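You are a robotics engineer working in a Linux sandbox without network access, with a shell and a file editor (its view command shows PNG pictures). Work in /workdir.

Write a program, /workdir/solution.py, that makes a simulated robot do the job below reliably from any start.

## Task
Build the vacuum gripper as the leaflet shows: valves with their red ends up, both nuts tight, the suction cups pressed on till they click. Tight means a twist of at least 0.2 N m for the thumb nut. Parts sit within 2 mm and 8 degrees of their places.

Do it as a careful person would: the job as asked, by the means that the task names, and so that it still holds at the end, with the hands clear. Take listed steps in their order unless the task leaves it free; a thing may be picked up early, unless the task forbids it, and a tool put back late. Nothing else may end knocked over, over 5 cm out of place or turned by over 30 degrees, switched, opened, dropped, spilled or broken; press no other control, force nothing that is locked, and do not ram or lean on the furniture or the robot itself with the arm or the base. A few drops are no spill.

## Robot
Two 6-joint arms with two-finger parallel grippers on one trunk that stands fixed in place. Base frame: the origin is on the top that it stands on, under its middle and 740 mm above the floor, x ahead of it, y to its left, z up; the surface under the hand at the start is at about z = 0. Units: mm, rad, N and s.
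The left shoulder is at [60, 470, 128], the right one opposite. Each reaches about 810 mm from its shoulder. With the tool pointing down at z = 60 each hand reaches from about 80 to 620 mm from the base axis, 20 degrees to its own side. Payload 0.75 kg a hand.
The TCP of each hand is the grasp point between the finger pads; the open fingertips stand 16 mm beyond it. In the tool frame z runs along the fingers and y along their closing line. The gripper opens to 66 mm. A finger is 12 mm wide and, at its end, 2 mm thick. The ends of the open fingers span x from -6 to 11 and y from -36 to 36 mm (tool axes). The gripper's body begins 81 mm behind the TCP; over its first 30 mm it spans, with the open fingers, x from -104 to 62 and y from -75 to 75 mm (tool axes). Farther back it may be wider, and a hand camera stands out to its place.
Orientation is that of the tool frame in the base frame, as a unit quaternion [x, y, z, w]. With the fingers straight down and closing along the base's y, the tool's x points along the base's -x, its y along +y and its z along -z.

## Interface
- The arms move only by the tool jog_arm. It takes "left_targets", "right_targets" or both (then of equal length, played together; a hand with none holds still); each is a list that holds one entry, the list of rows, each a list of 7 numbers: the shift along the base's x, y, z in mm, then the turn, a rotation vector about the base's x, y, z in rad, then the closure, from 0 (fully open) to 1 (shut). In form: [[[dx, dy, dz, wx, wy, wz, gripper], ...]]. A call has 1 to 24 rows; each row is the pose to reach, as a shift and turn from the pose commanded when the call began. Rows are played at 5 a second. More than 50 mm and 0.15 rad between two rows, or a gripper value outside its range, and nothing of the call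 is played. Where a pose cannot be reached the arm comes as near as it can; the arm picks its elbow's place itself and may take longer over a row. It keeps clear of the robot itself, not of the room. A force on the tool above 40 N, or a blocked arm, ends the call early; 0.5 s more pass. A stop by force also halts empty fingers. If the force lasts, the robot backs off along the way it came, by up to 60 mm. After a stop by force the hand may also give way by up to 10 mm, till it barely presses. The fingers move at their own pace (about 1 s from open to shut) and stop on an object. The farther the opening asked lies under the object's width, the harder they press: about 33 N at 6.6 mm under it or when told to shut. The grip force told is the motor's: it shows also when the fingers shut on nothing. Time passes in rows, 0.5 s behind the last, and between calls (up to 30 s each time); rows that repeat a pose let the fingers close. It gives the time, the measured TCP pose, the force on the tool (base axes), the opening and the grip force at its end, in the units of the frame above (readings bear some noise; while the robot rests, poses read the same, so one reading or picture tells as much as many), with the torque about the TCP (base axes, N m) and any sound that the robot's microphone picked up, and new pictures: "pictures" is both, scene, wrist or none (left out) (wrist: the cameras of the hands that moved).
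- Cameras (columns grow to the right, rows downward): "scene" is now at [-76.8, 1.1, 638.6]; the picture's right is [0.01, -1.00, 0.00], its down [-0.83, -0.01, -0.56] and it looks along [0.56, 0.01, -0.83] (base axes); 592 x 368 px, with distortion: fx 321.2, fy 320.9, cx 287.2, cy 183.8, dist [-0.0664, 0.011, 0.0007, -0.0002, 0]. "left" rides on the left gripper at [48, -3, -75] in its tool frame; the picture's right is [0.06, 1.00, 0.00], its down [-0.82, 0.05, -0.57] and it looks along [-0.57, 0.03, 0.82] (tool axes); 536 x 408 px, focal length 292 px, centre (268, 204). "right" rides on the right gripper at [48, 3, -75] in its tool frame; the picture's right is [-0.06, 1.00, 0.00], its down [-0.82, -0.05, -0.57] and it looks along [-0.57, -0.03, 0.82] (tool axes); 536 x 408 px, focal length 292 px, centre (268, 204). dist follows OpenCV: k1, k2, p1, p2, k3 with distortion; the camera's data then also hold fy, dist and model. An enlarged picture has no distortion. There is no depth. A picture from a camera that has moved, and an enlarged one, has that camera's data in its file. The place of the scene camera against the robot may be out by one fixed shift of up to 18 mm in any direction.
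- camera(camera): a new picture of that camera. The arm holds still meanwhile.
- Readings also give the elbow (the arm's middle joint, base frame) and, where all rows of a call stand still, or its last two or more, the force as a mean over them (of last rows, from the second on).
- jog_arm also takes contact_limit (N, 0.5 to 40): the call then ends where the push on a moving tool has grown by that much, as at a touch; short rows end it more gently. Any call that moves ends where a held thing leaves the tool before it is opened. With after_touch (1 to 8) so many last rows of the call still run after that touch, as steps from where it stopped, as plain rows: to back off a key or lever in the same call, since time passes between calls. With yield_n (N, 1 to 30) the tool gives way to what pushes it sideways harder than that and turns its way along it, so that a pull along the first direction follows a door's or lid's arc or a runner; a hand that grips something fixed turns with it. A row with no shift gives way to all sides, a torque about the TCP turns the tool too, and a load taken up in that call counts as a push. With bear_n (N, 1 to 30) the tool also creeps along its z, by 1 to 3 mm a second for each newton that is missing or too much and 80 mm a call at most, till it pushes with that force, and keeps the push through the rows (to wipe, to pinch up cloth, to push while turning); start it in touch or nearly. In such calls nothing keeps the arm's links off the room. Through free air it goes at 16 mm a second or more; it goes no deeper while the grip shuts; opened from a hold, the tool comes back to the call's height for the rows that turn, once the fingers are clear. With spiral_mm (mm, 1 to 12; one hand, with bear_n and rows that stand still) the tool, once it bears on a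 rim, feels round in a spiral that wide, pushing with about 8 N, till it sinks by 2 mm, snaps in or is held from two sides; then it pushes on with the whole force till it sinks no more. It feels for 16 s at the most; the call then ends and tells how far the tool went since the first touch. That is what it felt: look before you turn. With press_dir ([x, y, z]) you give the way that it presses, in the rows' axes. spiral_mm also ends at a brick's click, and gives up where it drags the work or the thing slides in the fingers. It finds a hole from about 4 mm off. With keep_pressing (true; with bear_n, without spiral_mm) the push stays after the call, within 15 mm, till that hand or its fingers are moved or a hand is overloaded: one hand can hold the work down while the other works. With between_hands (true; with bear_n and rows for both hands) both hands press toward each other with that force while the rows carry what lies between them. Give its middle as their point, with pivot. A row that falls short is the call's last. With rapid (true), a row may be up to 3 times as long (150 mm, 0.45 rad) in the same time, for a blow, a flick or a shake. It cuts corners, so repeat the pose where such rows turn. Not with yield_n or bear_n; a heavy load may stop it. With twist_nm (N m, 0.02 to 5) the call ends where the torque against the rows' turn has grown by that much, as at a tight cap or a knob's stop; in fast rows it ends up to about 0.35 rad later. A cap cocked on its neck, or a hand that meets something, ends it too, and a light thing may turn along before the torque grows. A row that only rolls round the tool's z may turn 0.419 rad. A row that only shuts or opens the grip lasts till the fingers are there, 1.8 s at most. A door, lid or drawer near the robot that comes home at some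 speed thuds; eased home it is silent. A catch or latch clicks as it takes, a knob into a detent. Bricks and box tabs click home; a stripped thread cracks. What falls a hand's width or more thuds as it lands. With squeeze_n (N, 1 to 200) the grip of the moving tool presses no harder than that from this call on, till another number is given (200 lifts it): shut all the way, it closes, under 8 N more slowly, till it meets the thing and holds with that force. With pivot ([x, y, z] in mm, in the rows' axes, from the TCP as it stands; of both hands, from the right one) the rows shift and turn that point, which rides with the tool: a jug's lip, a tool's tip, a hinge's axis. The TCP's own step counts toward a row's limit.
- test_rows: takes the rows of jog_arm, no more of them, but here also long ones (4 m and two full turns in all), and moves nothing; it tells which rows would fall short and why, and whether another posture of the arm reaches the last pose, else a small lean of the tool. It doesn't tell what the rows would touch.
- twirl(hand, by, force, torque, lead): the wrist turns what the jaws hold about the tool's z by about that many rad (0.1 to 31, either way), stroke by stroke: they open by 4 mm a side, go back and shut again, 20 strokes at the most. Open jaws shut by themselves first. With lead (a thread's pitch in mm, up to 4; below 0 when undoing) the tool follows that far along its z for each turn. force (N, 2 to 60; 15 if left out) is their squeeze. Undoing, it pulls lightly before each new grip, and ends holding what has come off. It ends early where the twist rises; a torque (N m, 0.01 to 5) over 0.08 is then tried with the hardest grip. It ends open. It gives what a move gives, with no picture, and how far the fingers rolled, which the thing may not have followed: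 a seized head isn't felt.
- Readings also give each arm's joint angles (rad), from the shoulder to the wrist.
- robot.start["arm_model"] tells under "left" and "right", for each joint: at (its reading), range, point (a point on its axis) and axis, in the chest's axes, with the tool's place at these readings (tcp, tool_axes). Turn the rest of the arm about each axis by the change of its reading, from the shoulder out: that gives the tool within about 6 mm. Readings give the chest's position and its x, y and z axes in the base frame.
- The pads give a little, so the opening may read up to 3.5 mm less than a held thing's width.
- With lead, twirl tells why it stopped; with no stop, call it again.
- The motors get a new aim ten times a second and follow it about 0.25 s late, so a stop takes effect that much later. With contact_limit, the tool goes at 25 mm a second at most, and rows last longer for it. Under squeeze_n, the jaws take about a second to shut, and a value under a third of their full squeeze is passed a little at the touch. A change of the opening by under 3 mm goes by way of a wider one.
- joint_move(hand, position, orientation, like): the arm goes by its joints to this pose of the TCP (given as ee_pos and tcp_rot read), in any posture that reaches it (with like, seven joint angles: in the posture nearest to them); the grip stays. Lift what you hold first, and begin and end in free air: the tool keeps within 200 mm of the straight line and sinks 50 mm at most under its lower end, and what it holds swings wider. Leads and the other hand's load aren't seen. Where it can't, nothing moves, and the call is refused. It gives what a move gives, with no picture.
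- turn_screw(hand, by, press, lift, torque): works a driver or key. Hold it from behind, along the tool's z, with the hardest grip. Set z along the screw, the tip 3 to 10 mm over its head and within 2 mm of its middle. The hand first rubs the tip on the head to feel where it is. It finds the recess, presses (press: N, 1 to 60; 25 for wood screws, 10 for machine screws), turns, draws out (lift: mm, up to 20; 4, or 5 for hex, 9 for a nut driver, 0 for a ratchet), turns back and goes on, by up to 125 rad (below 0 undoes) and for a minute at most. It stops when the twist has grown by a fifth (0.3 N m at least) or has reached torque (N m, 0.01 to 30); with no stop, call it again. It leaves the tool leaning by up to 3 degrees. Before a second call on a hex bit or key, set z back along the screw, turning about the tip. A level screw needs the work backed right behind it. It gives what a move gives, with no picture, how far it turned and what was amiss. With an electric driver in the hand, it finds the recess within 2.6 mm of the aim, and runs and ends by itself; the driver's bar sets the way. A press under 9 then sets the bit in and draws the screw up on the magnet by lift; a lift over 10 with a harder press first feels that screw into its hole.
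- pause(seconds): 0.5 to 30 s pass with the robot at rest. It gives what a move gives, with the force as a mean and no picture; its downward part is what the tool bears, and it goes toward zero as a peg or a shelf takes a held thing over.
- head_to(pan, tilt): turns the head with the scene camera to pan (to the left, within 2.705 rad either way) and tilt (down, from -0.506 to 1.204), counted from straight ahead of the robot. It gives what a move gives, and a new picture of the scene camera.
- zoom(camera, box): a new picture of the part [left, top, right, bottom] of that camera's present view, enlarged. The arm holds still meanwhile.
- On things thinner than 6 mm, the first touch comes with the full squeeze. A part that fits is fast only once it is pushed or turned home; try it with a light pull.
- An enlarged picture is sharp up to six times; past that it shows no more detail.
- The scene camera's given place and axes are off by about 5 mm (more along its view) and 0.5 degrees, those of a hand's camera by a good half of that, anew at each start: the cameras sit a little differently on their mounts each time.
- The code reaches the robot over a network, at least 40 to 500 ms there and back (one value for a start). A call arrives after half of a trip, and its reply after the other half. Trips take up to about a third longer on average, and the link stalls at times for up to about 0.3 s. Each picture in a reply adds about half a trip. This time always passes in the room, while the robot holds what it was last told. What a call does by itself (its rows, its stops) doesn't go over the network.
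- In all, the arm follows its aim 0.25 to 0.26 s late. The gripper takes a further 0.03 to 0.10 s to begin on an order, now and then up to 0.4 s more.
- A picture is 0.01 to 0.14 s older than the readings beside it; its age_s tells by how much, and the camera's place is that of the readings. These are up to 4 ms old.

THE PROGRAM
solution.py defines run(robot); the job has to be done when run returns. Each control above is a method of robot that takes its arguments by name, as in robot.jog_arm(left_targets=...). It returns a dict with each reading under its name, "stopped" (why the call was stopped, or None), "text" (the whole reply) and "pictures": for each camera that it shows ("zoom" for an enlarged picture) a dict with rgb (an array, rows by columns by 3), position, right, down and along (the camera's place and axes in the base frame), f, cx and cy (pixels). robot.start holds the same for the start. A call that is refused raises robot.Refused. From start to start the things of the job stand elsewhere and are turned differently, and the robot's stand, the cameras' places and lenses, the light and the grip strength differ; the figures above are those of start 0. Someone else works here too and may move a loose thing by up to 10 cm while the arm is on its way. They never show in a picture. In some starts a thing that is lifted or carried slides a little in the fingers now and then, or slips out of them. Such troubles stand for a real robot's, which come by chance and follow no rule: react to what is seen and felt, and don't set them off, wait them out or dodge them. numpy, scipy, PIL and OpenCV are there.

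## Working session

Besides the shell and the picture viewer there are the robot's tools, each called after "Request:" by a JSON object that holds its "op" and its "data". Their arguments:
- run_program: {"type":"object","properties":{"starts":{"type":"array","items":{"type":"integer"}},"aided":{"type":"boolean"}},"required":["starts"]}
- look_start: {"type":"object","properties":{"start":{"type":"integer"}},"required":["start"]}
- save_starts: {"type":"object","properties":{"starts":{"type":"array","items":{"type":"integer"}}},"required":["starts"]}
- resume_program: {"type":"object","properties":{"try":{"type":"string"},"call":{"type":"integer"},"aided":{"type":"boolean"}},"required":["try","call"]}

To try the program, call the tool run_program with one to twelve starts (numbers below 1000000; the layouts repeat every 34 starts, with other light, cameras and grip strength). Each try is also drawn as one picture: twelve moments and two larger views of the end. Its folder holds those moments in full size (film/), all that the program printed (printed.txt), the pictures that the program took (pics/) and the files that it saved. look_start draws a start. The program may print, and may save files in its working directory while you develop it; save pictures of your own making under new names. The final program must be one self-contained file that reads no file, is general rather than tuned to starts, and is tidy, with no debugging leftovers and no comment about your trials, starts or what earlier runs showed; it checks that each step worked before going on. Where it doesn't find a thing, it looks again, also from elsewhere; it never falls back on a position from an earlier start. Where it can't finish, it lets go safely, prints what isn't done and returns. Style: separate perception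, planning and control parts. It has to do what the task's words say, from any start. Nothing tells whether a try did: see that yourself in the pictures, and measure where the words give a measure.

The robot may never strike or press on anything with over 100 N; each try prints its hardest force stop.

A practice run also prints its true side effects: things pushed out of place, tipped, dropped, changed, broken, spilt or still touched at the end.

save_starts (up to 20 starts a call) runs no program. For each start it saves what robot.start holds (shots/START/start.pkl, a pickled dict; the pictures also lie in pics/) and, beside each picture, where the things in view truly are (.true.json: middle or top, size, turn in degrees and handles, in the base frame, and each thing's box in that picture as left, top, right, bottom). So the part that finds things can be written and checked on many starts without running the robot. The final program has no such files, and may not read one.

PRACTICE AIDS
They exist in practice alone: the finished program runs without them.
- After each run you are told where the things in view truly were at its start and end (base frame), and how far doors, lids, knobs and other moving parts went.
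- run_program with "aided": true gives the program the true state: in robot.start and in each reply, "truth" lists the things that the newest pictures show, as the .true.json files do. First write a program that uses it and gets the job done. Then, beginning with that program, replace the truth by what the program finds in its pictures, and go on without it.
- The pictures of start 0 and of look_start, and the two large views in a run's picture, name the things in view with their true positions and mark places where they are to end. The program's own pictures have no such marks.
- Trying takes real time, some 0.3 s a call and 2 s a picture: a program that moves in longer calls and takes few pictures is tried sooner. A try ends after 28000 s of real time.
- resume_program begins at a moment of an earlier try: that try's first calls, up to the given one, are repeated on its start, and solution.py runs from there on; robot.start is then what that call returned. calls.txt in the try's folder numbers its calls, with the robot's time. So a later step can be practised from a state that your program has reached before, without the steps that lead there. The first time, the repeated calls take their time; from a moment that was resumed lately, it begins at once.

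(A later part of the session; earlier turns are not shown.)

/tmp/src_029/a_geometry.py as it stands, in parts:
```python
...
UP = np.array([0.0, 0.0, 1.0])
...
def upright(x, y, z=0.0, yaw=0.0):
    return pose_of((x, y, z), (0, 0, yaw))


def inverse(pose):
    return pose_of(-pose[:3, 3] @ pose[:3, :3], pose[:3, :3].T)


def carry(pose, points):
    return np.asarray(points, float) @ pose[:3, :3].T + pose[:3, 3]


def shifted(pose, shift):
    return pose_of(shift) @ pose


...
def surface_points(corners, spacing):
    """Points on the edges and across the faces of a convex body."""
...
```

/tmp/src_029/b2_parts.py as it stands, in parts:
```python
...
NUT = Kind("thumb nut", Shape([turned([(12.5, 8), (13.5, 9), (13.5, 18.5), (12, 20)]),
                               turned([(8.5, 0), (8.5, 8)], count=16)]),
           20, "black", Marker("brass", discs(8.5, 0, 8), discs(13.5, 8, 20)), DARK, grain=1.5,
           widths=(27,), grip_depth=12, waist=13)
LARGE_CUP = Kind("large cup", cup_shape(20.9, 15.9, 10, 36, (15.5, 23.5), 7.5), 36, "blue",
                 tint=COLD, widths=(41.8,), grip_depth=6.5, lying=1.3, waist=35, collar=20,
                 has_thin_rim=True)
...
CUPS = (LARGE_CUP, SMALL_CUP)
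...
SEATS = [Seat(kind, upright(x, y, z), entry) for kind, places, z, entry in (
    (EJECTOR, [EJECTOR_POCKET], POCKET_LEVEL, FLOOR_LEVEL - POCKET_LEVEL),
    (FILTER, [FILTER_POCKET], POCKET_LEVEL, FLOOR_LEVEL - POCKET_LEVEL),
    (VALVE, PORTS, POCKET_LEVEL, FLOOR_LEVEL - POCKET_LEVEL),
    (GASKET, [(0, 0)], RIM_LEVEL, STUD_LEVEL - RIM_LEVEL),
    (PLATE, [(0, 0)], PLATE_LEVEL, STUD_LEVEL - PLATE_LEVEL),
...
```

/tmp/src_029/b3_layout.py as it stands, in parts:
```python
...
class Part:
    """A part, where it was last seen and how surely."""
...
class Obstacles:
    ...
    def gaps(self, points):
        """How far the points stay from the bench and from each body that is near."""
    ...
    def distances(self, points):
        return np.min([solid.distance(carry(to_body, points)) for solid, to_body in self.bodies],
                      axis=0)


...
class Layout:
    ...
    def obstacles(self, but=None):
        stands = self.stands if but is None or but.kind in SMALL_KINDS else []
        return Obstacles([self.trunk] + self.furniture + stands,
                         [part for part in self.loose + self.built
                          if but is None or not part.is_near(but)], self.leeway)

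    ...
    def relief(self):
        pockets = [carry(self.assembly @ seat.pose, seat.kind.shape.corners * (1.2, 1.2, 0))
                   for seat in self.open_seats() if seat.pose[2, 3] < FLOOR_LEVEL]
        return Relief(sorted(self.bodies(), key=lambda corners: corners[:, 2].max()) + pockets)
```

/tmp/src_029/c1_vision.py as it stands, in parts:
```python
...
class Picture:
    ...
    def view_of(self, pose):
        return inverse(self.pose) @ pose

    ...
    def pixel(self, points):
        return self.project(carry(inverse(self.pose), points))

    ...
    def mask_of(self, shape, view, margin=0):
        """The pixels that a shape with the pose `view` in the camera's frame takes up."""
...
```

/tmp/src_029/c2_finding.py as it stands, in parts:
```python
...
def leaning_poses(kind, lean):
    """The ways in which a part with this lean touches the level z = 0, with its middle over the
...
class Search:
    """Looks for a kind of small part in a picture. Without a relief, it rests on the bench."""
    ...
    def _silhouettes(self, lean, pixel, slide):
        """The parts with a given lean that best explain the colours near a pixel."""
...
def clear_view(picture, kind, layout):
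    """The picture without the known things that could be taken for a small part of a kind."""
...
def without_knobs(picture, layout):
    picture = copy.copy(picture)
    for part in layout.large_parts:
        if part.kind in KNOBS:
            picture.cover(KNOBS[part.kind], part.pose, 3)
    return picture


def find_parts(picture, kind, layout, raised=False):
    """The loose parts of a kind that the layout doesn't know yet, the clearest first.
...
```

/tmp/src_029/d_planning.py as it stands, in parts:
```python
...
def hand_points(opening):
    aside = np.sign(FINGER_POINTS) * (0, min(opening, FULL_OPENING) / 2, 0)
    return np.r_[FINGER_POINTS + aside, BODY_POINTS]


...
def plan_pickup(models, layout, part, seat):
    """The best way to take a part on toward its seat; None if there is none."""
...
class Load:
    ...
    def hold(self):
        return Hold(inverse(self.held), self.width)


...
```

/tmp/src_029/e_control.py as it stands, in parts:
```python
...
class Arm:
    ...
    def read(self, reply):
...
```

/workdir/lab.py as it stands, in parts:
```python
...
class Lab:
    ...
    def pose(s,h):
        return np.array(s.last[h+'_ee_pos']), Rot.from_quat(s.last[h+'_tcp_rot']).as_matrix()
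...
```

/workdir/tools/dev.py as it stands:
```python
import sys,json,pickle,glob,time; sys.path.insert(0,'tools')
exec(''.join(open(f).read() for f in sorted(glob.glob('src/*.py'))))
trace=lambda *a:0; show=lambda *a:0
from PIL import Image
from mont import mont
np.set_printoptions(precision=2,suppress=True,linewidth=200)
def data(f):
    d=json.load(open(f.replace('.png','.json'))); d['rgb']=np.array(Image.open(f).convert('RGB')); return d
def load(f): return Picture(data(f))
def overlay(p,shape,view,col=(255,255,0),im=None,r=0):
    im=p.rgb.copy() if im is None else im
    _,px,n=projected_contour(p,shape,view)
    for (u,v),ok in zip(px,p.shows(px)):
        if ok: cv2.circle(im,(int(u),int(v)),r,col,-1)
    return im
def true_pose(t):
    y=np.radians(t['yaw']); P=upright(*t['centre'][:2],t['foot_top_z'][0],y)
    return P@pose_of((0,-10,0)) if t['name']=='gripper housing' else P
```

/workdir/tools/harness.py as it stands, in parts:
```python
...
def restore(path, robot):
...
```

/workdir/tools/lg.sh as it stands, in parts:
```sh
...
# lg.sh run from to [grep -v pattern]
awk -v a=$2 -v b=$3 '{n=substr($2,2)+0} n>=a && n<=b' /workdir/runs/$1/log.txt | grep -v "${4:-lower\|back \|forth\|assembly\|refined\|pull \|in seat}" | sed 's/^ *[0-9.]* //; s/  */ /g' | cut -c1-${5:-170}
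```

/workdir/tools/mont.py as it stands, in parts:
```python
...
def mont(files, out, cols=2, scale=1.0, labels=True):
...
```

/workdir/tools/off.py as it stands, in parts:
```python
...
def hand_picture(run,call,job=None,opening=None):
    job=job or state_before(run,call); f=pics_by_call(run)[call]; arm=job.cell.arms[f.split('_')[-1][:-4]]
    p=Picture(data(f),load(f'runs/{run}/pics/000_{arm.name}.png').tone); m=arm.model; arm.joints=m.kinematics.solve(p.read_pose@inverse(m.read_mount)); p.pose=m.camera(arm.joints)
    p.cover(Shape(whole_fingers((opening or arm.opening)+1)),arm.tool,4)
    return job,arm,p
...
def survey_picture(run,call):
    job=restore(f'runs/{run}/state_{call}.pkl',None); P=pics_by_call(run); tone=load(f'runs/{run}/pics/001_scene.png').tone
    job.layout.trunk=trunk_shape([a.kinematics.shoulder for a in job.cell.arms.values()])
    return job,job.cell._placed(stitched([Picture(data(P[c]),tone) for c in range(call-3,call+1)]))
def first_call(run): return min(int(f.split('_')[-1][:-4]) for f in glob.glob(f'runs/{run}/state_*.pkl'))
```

View /workdir/v/a.png

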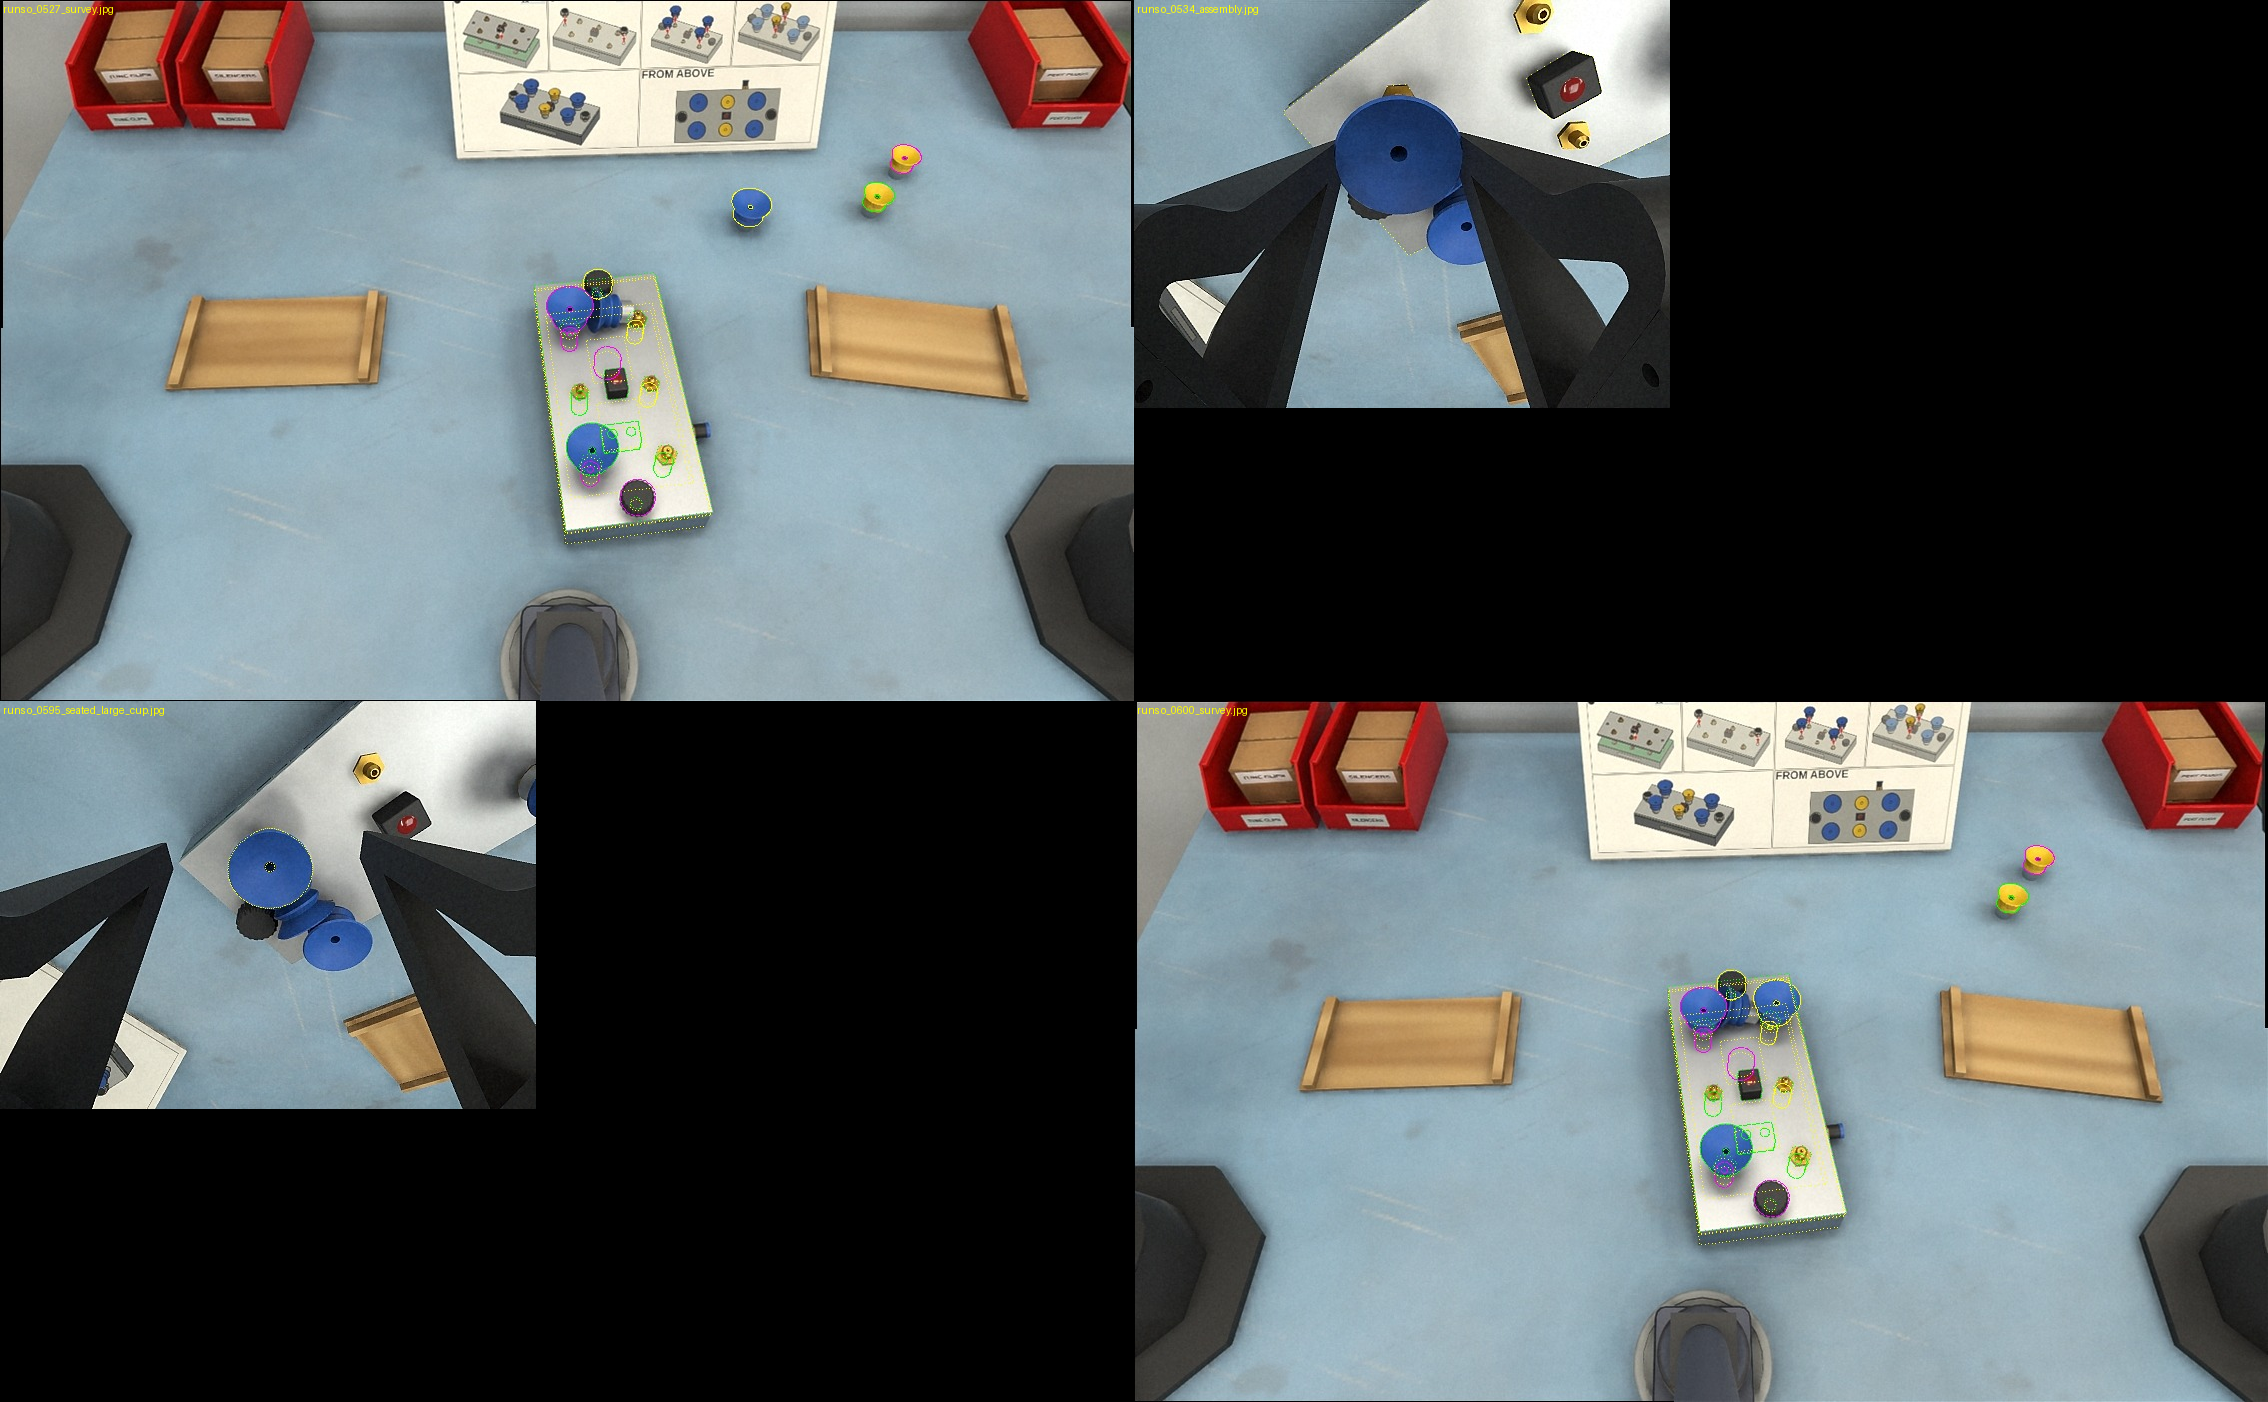

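```bash
cd /workdir && cat tools/mc.py; cat > /tmp/q.py <<'E'
exec(open('/workdir/tools/off.py').read())
run='029_start13'
job,p=survey_picture(run,527); L=job.layout
L.loose=[q for q in L.loose if q.kind is not LARGE_CUP]
t=time.time()
for q in find_parts(p,LARGE_CUP,L,raised=True): print(q.middle,q.rest,q.score)
pic=without_knobs(clear_view(p,LARGE_CUP,L),L)
S=Search(pic,LARGE_CUP,L.relief())
px=p.pixel(np.array([294,-41,55.]))
for lean in LARGE_CUP.rests:
    b=S._silhouettes(lean,px,20)[0]; print(lean,b.middle,b.score,b.pose[:3,2])
m=np.dstack([S.mask*255,pic.covered*120,0*S.mask]).astype(np.uint8)
x,y=px.astype(int)
mont([p.rgb[y-70:y+70,x-70:x+70],m[y-70:y+70,x-70:x+70]],'v/a.png',2,4)
E
python /tmp/q.py
```

```text
# Monte Carlo of the planner: parts fallen at random places
exec(open('/workdir/tools/off.py').read())
trace=lambda *a:0
import collections
seed=int(sys.argv[1]); N=int(sys.argv[2])
rng=np.random.default_rng(seed)
runs=sorted(glob.glob('runs/026_start*'))
FURN={}
def fall(kind,t):
    l=lean_of(t); r=0 if l<0.7 else kind.lying if l<2.3 else np.pi
    if abs(l-r)<0.01: return t
    ax=unit(np.cross(UP,t[:3,2])); t=turn_about(Part(kind,t).middle,ax*(r-l))@t
    return shifted(t,-Part(kind,t).foot*UP)
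def case(run,kind):
    job=restore(f'{run}/state_{first_call(run[5:])}.pkl',None); L=job.layout; M=job.cell.models
    L.trunk=trunk_shape([a.kinematics.shoulder for a in job.cell.arms.values()])
    if run not in FURN: FURN[run]=find_furniture(survey_picture(run[5:],first_call(run[5:]))[1])
    L.furniture=FURN[run]
    seats=[s for s in SEATS if s.kind is kind]; n=SEATS.index(seats[rng.integers(len(seats))])
    for s in SEATS[:n+1]:
        ps=[p for p in L.loose if p.kind is s.kind]
        if not ps: return None
        part=ps[rng.integers(len(ps))]; L.loose.remove(part)
        if s.kind in (GASKET,PLATE) and not any(so.distance(part.middle[None]*(1,1,0))[0]<20 for sh in L.stands for so in sh.solids):
            L.stands.append(Shape(bulk=[carry(levelled(part.pose),so.corners) for so in STAND.shape.solids]))
    L.filled=SEATS[:n]; seat=SEATS[n]
    a,b=part.middle,(L.assembly@seat.pose)[:3,3]
    R=L.relief()
    for _ in range(200):
        spot=a+(b-a)*rng.random()+rng.normal(0,45,3); 
        spot[2]=0
        rest=rng.choice([0,kind.lying,np.pi],p=(0.1,0.7,0.2)); poses=list(leaning_poses(kind,rest)); rest=round(float(rest),1)
        p=Part(kind,shifted(poses[rng.integers(len(poses))],spot),1,True)
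        p.pose=shifted(p.pose,UP*R.supports(carry(p.pose,kind.shape.skin)))
        if p.foot>1 and R.supports(p.middle[None]*(1,1,0))<p.foot-1: continue
        pts=carry(p.pose,surface_points(kind.shape.corners[ConvexHull(kind.shape.corners).vertices],6.0))+0.6*UP
        if L.obstacles().gaps(pts).min()>0 and spot[0]>0: break
    L.loose=[q for q in L.loose]+[p]
    steps=[]
    for k in range(6):
        plan=plan_pickup(M,L,p,seat)
        if plan is None: return (kind.name,rest,spot.round().tolist(),steps,'NONE',p.middle.round().tolist())
        ld=Load(p,seat,plan.source@plan.hold.tool,inverse(plan.hold.tool),plan.hold.width,plan.hold.width)
        L.loose.remove(p); s,t=plan_placing(M,plan.arm,L,ld,0)
        steps.append('%s%d'%(plan.arm[0],np.degrees(plan.hold.tilt)+.5))
        if s: return (kind.name,rest,spot.round().tolist(),steps,'ok')
        steps.append(int(np.degrees(lean_of(t)))); p=Part(kind,fall(kind,t),1,True); L.loose.append(p)
    return (kind.name,rest,spot.round().tolist(),steps,'LOOP')
C=collections.Counter(); t0=time.time()
for i in range(N):
    run=runs[rng.integers(len(runs))]; kind=[VALVE,VALVE,LARGE_CUP,SMALL_CUP,NUT,EJECTOR,FILTER][i%7]
    r=case(run,kind)
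    if r is None: continue
    C[r[4],len(r[3])//2+1 if r[4]=='ok' else 0]+=1
    if r[4]!='ok' or len(r[3])>7: print(run[14:],*r)
print(sorted(C.items()),round(time.time()-t0))
[ 435.49 -199.76   18.  ] upright 0.9726976100211435
0 [262.11 -30.44  91.  ] 0.5649202733485194 [0. 0. 1.]
1.3 [262.6  -39.86  93.12] 0.8752101592846532 [0.3  0.92 0.27]
3.141592653589793 [276.45 -29.2   96.  ] 0.7081933566693672 [ 0.  0. -1.]
```

View /workdir/v/a.png

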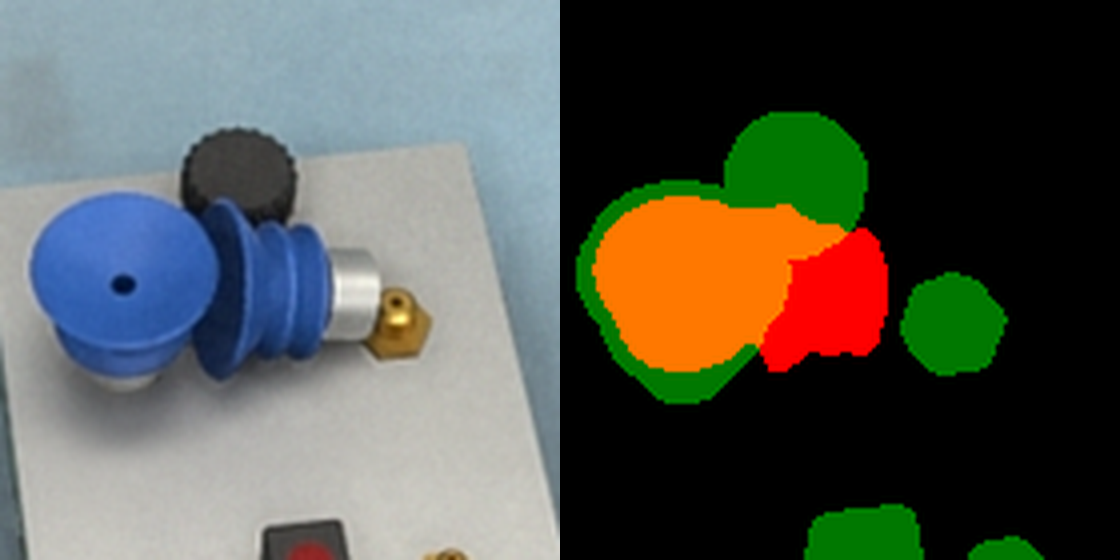

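```bash
cd /workdir
cat > tools/mc2.py <<'E'
# Monte Carlo: cups lying on the plate among seated ones
exec(open('/workdir/tools/off.py').read())
trace=lambda *a:0
import collections
seed=int(sys.argv[1]); N=int(sys.argv[2])
rng=np.random.default_rng(seed)
runs=sorted(glob.glob('runs/029_start*'))
C=collections.Counter(); t0=time.time()
for i in range(N):
    run=runs[rng.integers(len(runs))]; kind=CUPS[i%2]
    job=restore(f'{run}/state_{first_call(run[5:])}.pkl',None); L=job.layout; M=job.cell.models
    L.loose=[]
    seats=[s for s in SEATS if s.kind is kind]; seats=[seats[k] for k in rng.permutation(len(seats))]; k=rng.integers(1 if kind is LARGE_CUP else 0,len(seats))
    L.filled=[s for s in SEATS[:SEATS.index([s for s in SEATS if s.kind is kind][0])]]+seats[:k]; seat=seats[k]
    ob=L.obstacles(); sk=np.concatenate([surface_points(s.corners,5.0) for s in kind.shape.solids])
    while 1:
        poses=list(leaning_poses(kind,kind.lying)); spot=carry(L.assembly,(rng.uniform(-105,105),rng.uniform(-45,45),39))
        p=Part(kind,shifted(upright(0,0,0,rng.random())@poses[rng.integers(len(poses))],spot),1,True)
        g=ob.distances(carry(p.pose,sk)+0.3*UP).min()
        if g>0: break
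    L.loose=[p]
    plan=plan_pickup(M,L,p,seat); loc=carry(inverse(L.assembly),p.middle)[:2].round(); ax=(inverse(L.assembly)[:3,:3]@p.pose[:3,2])[:2].round(1)
    if plan is None: C['none']+=1; print(kind.name,k,loc,ax,'NONE'); continue
    ob=L.obstacles(p); pts=hand_points(plan.hold.width+2*plan.gap)
    a=min(ob.gaps(carry(shifted(plan.tool,h*UP),pts)).min() for h in range(0,44,4))
    b=min(ob.distances(carry(p.pose,sk)+h*UP).min() for h in range(3,44,3))
    key=('approach' if a<0 else 'lift' if b<-0.5 else 'ok'); C[key]+=1
    if key!='ok': print(kind.name,k,loc,ax,key,round(a,1),round(b,1),round(np.degrees(plan.hold.tilt)),plan.hold.width,plan.gap)
print(C,round(time.time()-t0))
E
python tools/mc2.py 1 30 & python tools/mc2.py 2 30; wait
```

```text
small cup 1 [-38.  17.] [-0.4 -0.9] NONE
small cup 1 [40.  0.] [-0.6  0.7] approach -0.2 3.2 75 16 7.0
large cup 3 [-24.  26.] [-0.7 -0.7] lift 2.7 -1.3 75 20 7.0
small cup 1 [95. 27.] [0.9 0.3] lift 0.5 -3.8 32 31.6 2.5
small cup 1 [32. 10.] [0.2 0.9] NONE
small cup 0 [36. 17.] [-0.1 -1. ] NONE
small cup 1 [ 31. -20.] [-0.6  0.7] NONE
large cup 2 [-39. -12.] [0.8 0.5] lift 3.2 -2.3 32 41.8 7.0
small cup 1 [-100.  -30.] [-0.9 -0.2] lift 0.9 -2.6 47 31.6 7.0
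small cup 1 [47. -1.] [-0.7 -0.7] approach -2.2 0.7 32 31.6 4.0
large cup 3 [ 31. -12.] [ 0.4 -0.9] NONE
small cup 1 [-28. -22.] [-1.  -0.1] approach -0.8 1.0 32 31.6 7.0
small cup 1 [48. -6.] [0.7 0.6] NONE
small cup 0 [-36.  39.] [-1.  -0.1] approach -1.2 -2.9 32 31.6 7.0
Counter({'ok': 16, 'none': 6, 'approach': 4, 'lift': 4}) 64
large cup 2 [ 38. -10.] [-0.2  1. ] lift 0.8 -0.7 32 41.8 7.0
small cup 1 [42. -4.] [-0.7 -0.7] approach -0.7 3.2 32 31.6 4.0
small cup 1 [40. 35.] [-0.8  0.6] approach -0.6 -3.8 90 31.6 4.0
small cup 1 [37. -1.] [-0.6 -0.8] NONE
small cup 0 [97. 44.] [0.6 0.7] lift 10.4 -2.3 32 31.6 7.0
large cup 1 [33. 39.] [ 0.9 -0.2] lift 1.0 -2.9 32 41.8 7.0
small cup 0 [68. -4.] [0.5 0.8] NONE
small cup 1 [ 44. -14.] [-0.9 -0.4] lift 2.6 -0.8 32 31.6 7.0
large cup 3 [33.  4.] [-0.1  1. ] NONE
small cup 1 [ 33. -25.] [0.2 1. ] NONE
small cup 1 [38. 22.] [-0.7 -0.6] lift 4.9 -2.6 47 31.6 4.0
small cup 0 [-33.  18.] [-0.9 -0.5] lift 1.0 -2.0 75 16 4.0
large cup 2 [68. -2.] [-1.  -0.1] approach -1.3 -0.8 32 41.8 7.0
large cup 2 [-105.   40.] [-1.   0.1] lift 6.0 -1.0 32 41.8 7.0
large cup 3 [-53.   9.] [-0.1 -1. ] approach -1.1 -0.3 32 41.8 7.0
small cup 1 [33.  9.] [0.5 0.8] NONE
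small cup 0 [-96.  26.] [-0.9  0.3] lift 0.6 -3.8 32 31.6 4.0
large cup 3 [60. 10.] [ 0.6 -0.7] lift 1.1 -1.6 75 20 2.5
Counter({'ok': 12, 'lift': 9, 'none': 5, 'approach': 4}) 70
```

```bash
cd /workdir && n=$(grep -n "DROPPED thumb" runs/029_start7/log.txt | head -1 | cut -d: -f1); tail -n +$n runs/029_start7/log.txt | grep -v "stand \|lower\|assembly\|pulled" | sed 's/^ *[0-9.]* //; s/  */ /g' | cut -c1-150 | head -34; grep -h "SETBACK" runs/029_start*/log.txt | sed 's/.*SETBACK //; s/ \[.*//; s/row [0-9]*//; s/at [0-9]* N.*//' | cut -c1-90 | sort | uniq -c | sort -rn
```

```text
#381 DROPPED thumb nut [ 234. -136. 104.] 25 27
#381 SETBACK test drop [('thumb nut', [246.0, -138.0, 53.0], 90)]
#381 LOST thumb nut [ 228.55 -135.36 109.39]
#389 survey lar97 lar97 lar97 lar96 sma91 sma89 thu79 2 4
#389 FETCH thumb nut right tilt 40 27 7.0 upright [ 159. -429. 10.] seat [105. 0.]
#391 refined [ 0.24 -1.73 3.57] lean 90 36 65 [0.55 0.64 0. ] 0.59
#391 seen [ -9.09 -5.33 13.57 -27.73 85.14 4.74] lying 0.59
#391 FETCH thumb nut right tilt 40 27 7.0 lying [ 159. -431. 14.] seat [105. 0.]
#394 refined [ 1.19 0.44 -0.33] lean 90 18 31 [0.44 0.7 0. ] 0.54
#394 SETBACK the thumb nut isn't where it was seen [('thumb nut', [246.0, -138.0, 53.0], 90)]
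#400 survey lar98 lar97 lar97 lar97 sma91 sma89 thu59 2 4
#400 FETCH thumb nut right tilt 40 27 7.0 upright [ 159. -429. 10.] seat [105. 0.]
#402 refined [ 0.65 -2.71 3.54] lean 90 35 64 [0.55 0.65 0. ] 0.59
#402 seen [ -8.89 -5.72 13.53 -25.08 85.91 2. ] lying 0.59
#402 FETCH thumb nut right tilt 40 27 7.0 lying [ 160. -432. 14.] seat [105. 0.]
#405 refined [ 0.98 0.89 -0.29] lean 90 18 30 [0.44 0.7 0. ] 0.54
#405 SETBACK the thumb nut isn't where it was seen [('thumb nut', [246.0, -138.0, 53.0], 90)]
#411 survey lar97 lar97 lar96 lar96 sma91 sma88 2 4
#415 [jog_arm] None right hand out of reach, approached as far as the arm can: row 8 (row 8: the arm would meet the robot's body; short by 4.0 mm and 
#416 refined [ 0.45 -1.22 -0.1 ] lean 90 33 60 [0.55 0.64 0. ] 0.59
#416 FETCH thumb nut right tilt 40 27 7.0 lying [ 163. -506. 13.] seat [105. 0.]
#418 refined [ 0.01 -0.54 -0.02] lean 90 19 31 [0.46 0.7 0. ] 0.55
#418 seen [ 0. -0.57 -0.02 0.01 0.01 0.15] lying 0.55
#419 [jog_arm] None right hand out of reach, approached as far as the arm can: row 2 (row 2: the arm would meet the robot's body; short by 6.0 mm and 
#420 [jog_arm] None right hand out of reach, approached as far as the arm can: row 1 (row 1: the arm would meet the robot's body; short by 6.0 mm and 
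#421 [jog_arm] None right hand out of reach, approached as far as the arm can: row 1 (row 1: the arm would meet the robot's body; short by 7.0 mm and 
#422 [jog_arm] None right hand out of reach, approached as far as the arm can: row 1 (row 1: the arm would meet the robot's body; short by 7.0 mm and 
#423 [jog_arm] None right hand out of reach, approached as far as the arm can: row 1 (row 1: the arm would meet the robot's body; short by 7.0 mm and 
#424 [jog_arm] None right hand out of reach, approached as far as the arm can: row 1 (row 1: the arm would meet the robot's body; short by 6.0 mm and 
#425 [jog_arm] None right hand out of reach, approached as far as the arm can: row 1 (row 1: the arm would meet the robot's body; short by 10.0 mm and
#426 [jog_arm] None right hand out of reach, approached as far as the arm can: row 1 (row 1: the arm would meet the robot's body; short by 6.0 mm and 
#427 [jog_arm] None right hand out of reach, approached as far as the arm can: row 1 (row 1: the arm would meet the robot's body; short by 7.0 mm and 
#428 [jog_arm] None right hand out of reach, approached as far as the arm can: row 1 (row 1: the arm would meet the robot's body; short by 7.0 mm and 
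#429 [jog_arm] None right hand out of reach, approached as far as the arm can: row 1 (row 1: the arm would meet the robot's body; short by 6.0 mm and 
     35 test drop
      8 the large cup is nowhere to be seen
      8 the fingers don't get hold of the gasket
      5 the left arm was stopped: stopped in  (left hand): the force on the tool passed its limit 
      4 the filter isn't where it was seen
      3 the fingers don't get hold of the thumb nut
      3 the fingers don't get hold of the small cup
      2 the thumb nut isn't where it was seen
      2 the large cup isn't in its place
      1 the valve isn't where it was seen
      1 the right arm was stopped: stopped in  (right hand): the held thing left the tool; the com
      1 the right arm was stopped: stopped in  (right hand): the force on the tool passed its limi
      1 the left arm was stopped: stopped in  (left hand): the held thing left the tool; the comma
      1 the fingers don't get hold of the large cup
      1 the filter meets something before it is down
      1 the assembly isn't where it was
      1 no hand can take the gasket where it is
```

```bash
cd /workdir && cat > /tmp/q.py <<'E'
exec(open('/workdir/tools/off.py').read())
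run='029_start7'
job,p=survey_picture(run,389); L=job.layout
L.loose=[q for q in L.loose if q.kind is not NUT]
for q in find_parts(p,NUT,L,raised=True): print(q.middle,q.rest,q.score)
im=p.rgb.copy(); m=p.mask_of(L.trunk,p.view_of(np.eye(4)),4); cs,_=cv2.findContours(m,cv2.RETR_LIST,cv2.CHAIN_APPROX_NONE); cv2.drawContours(im,cs,-1,(255,255,0),1)
job,arm,h=hand_picture(run,391,opening=66)
im2=h.rgb.copy(); m=h.mask_of(L.trunk,h.view_of(np.eye(4)),4); cs,_=cv2.findContours(m,cv2.RETR_LIST,cv2.CHAIN_APPROX_NONE); cv2.drawContours(im2,cs,-1,(255,255,0),1)
mont([im,im2],'v/a.png',2,1)
E
python /tmp/q.py
```

```text
[ 253.33 -136.93   52.5 ] lying 0.8533978460858438
[ 158.97 -429.24   10.  ] upright 0.7945511115667523
[ 18.21 364.64  10.  ] upright 0.40317371831606974
```

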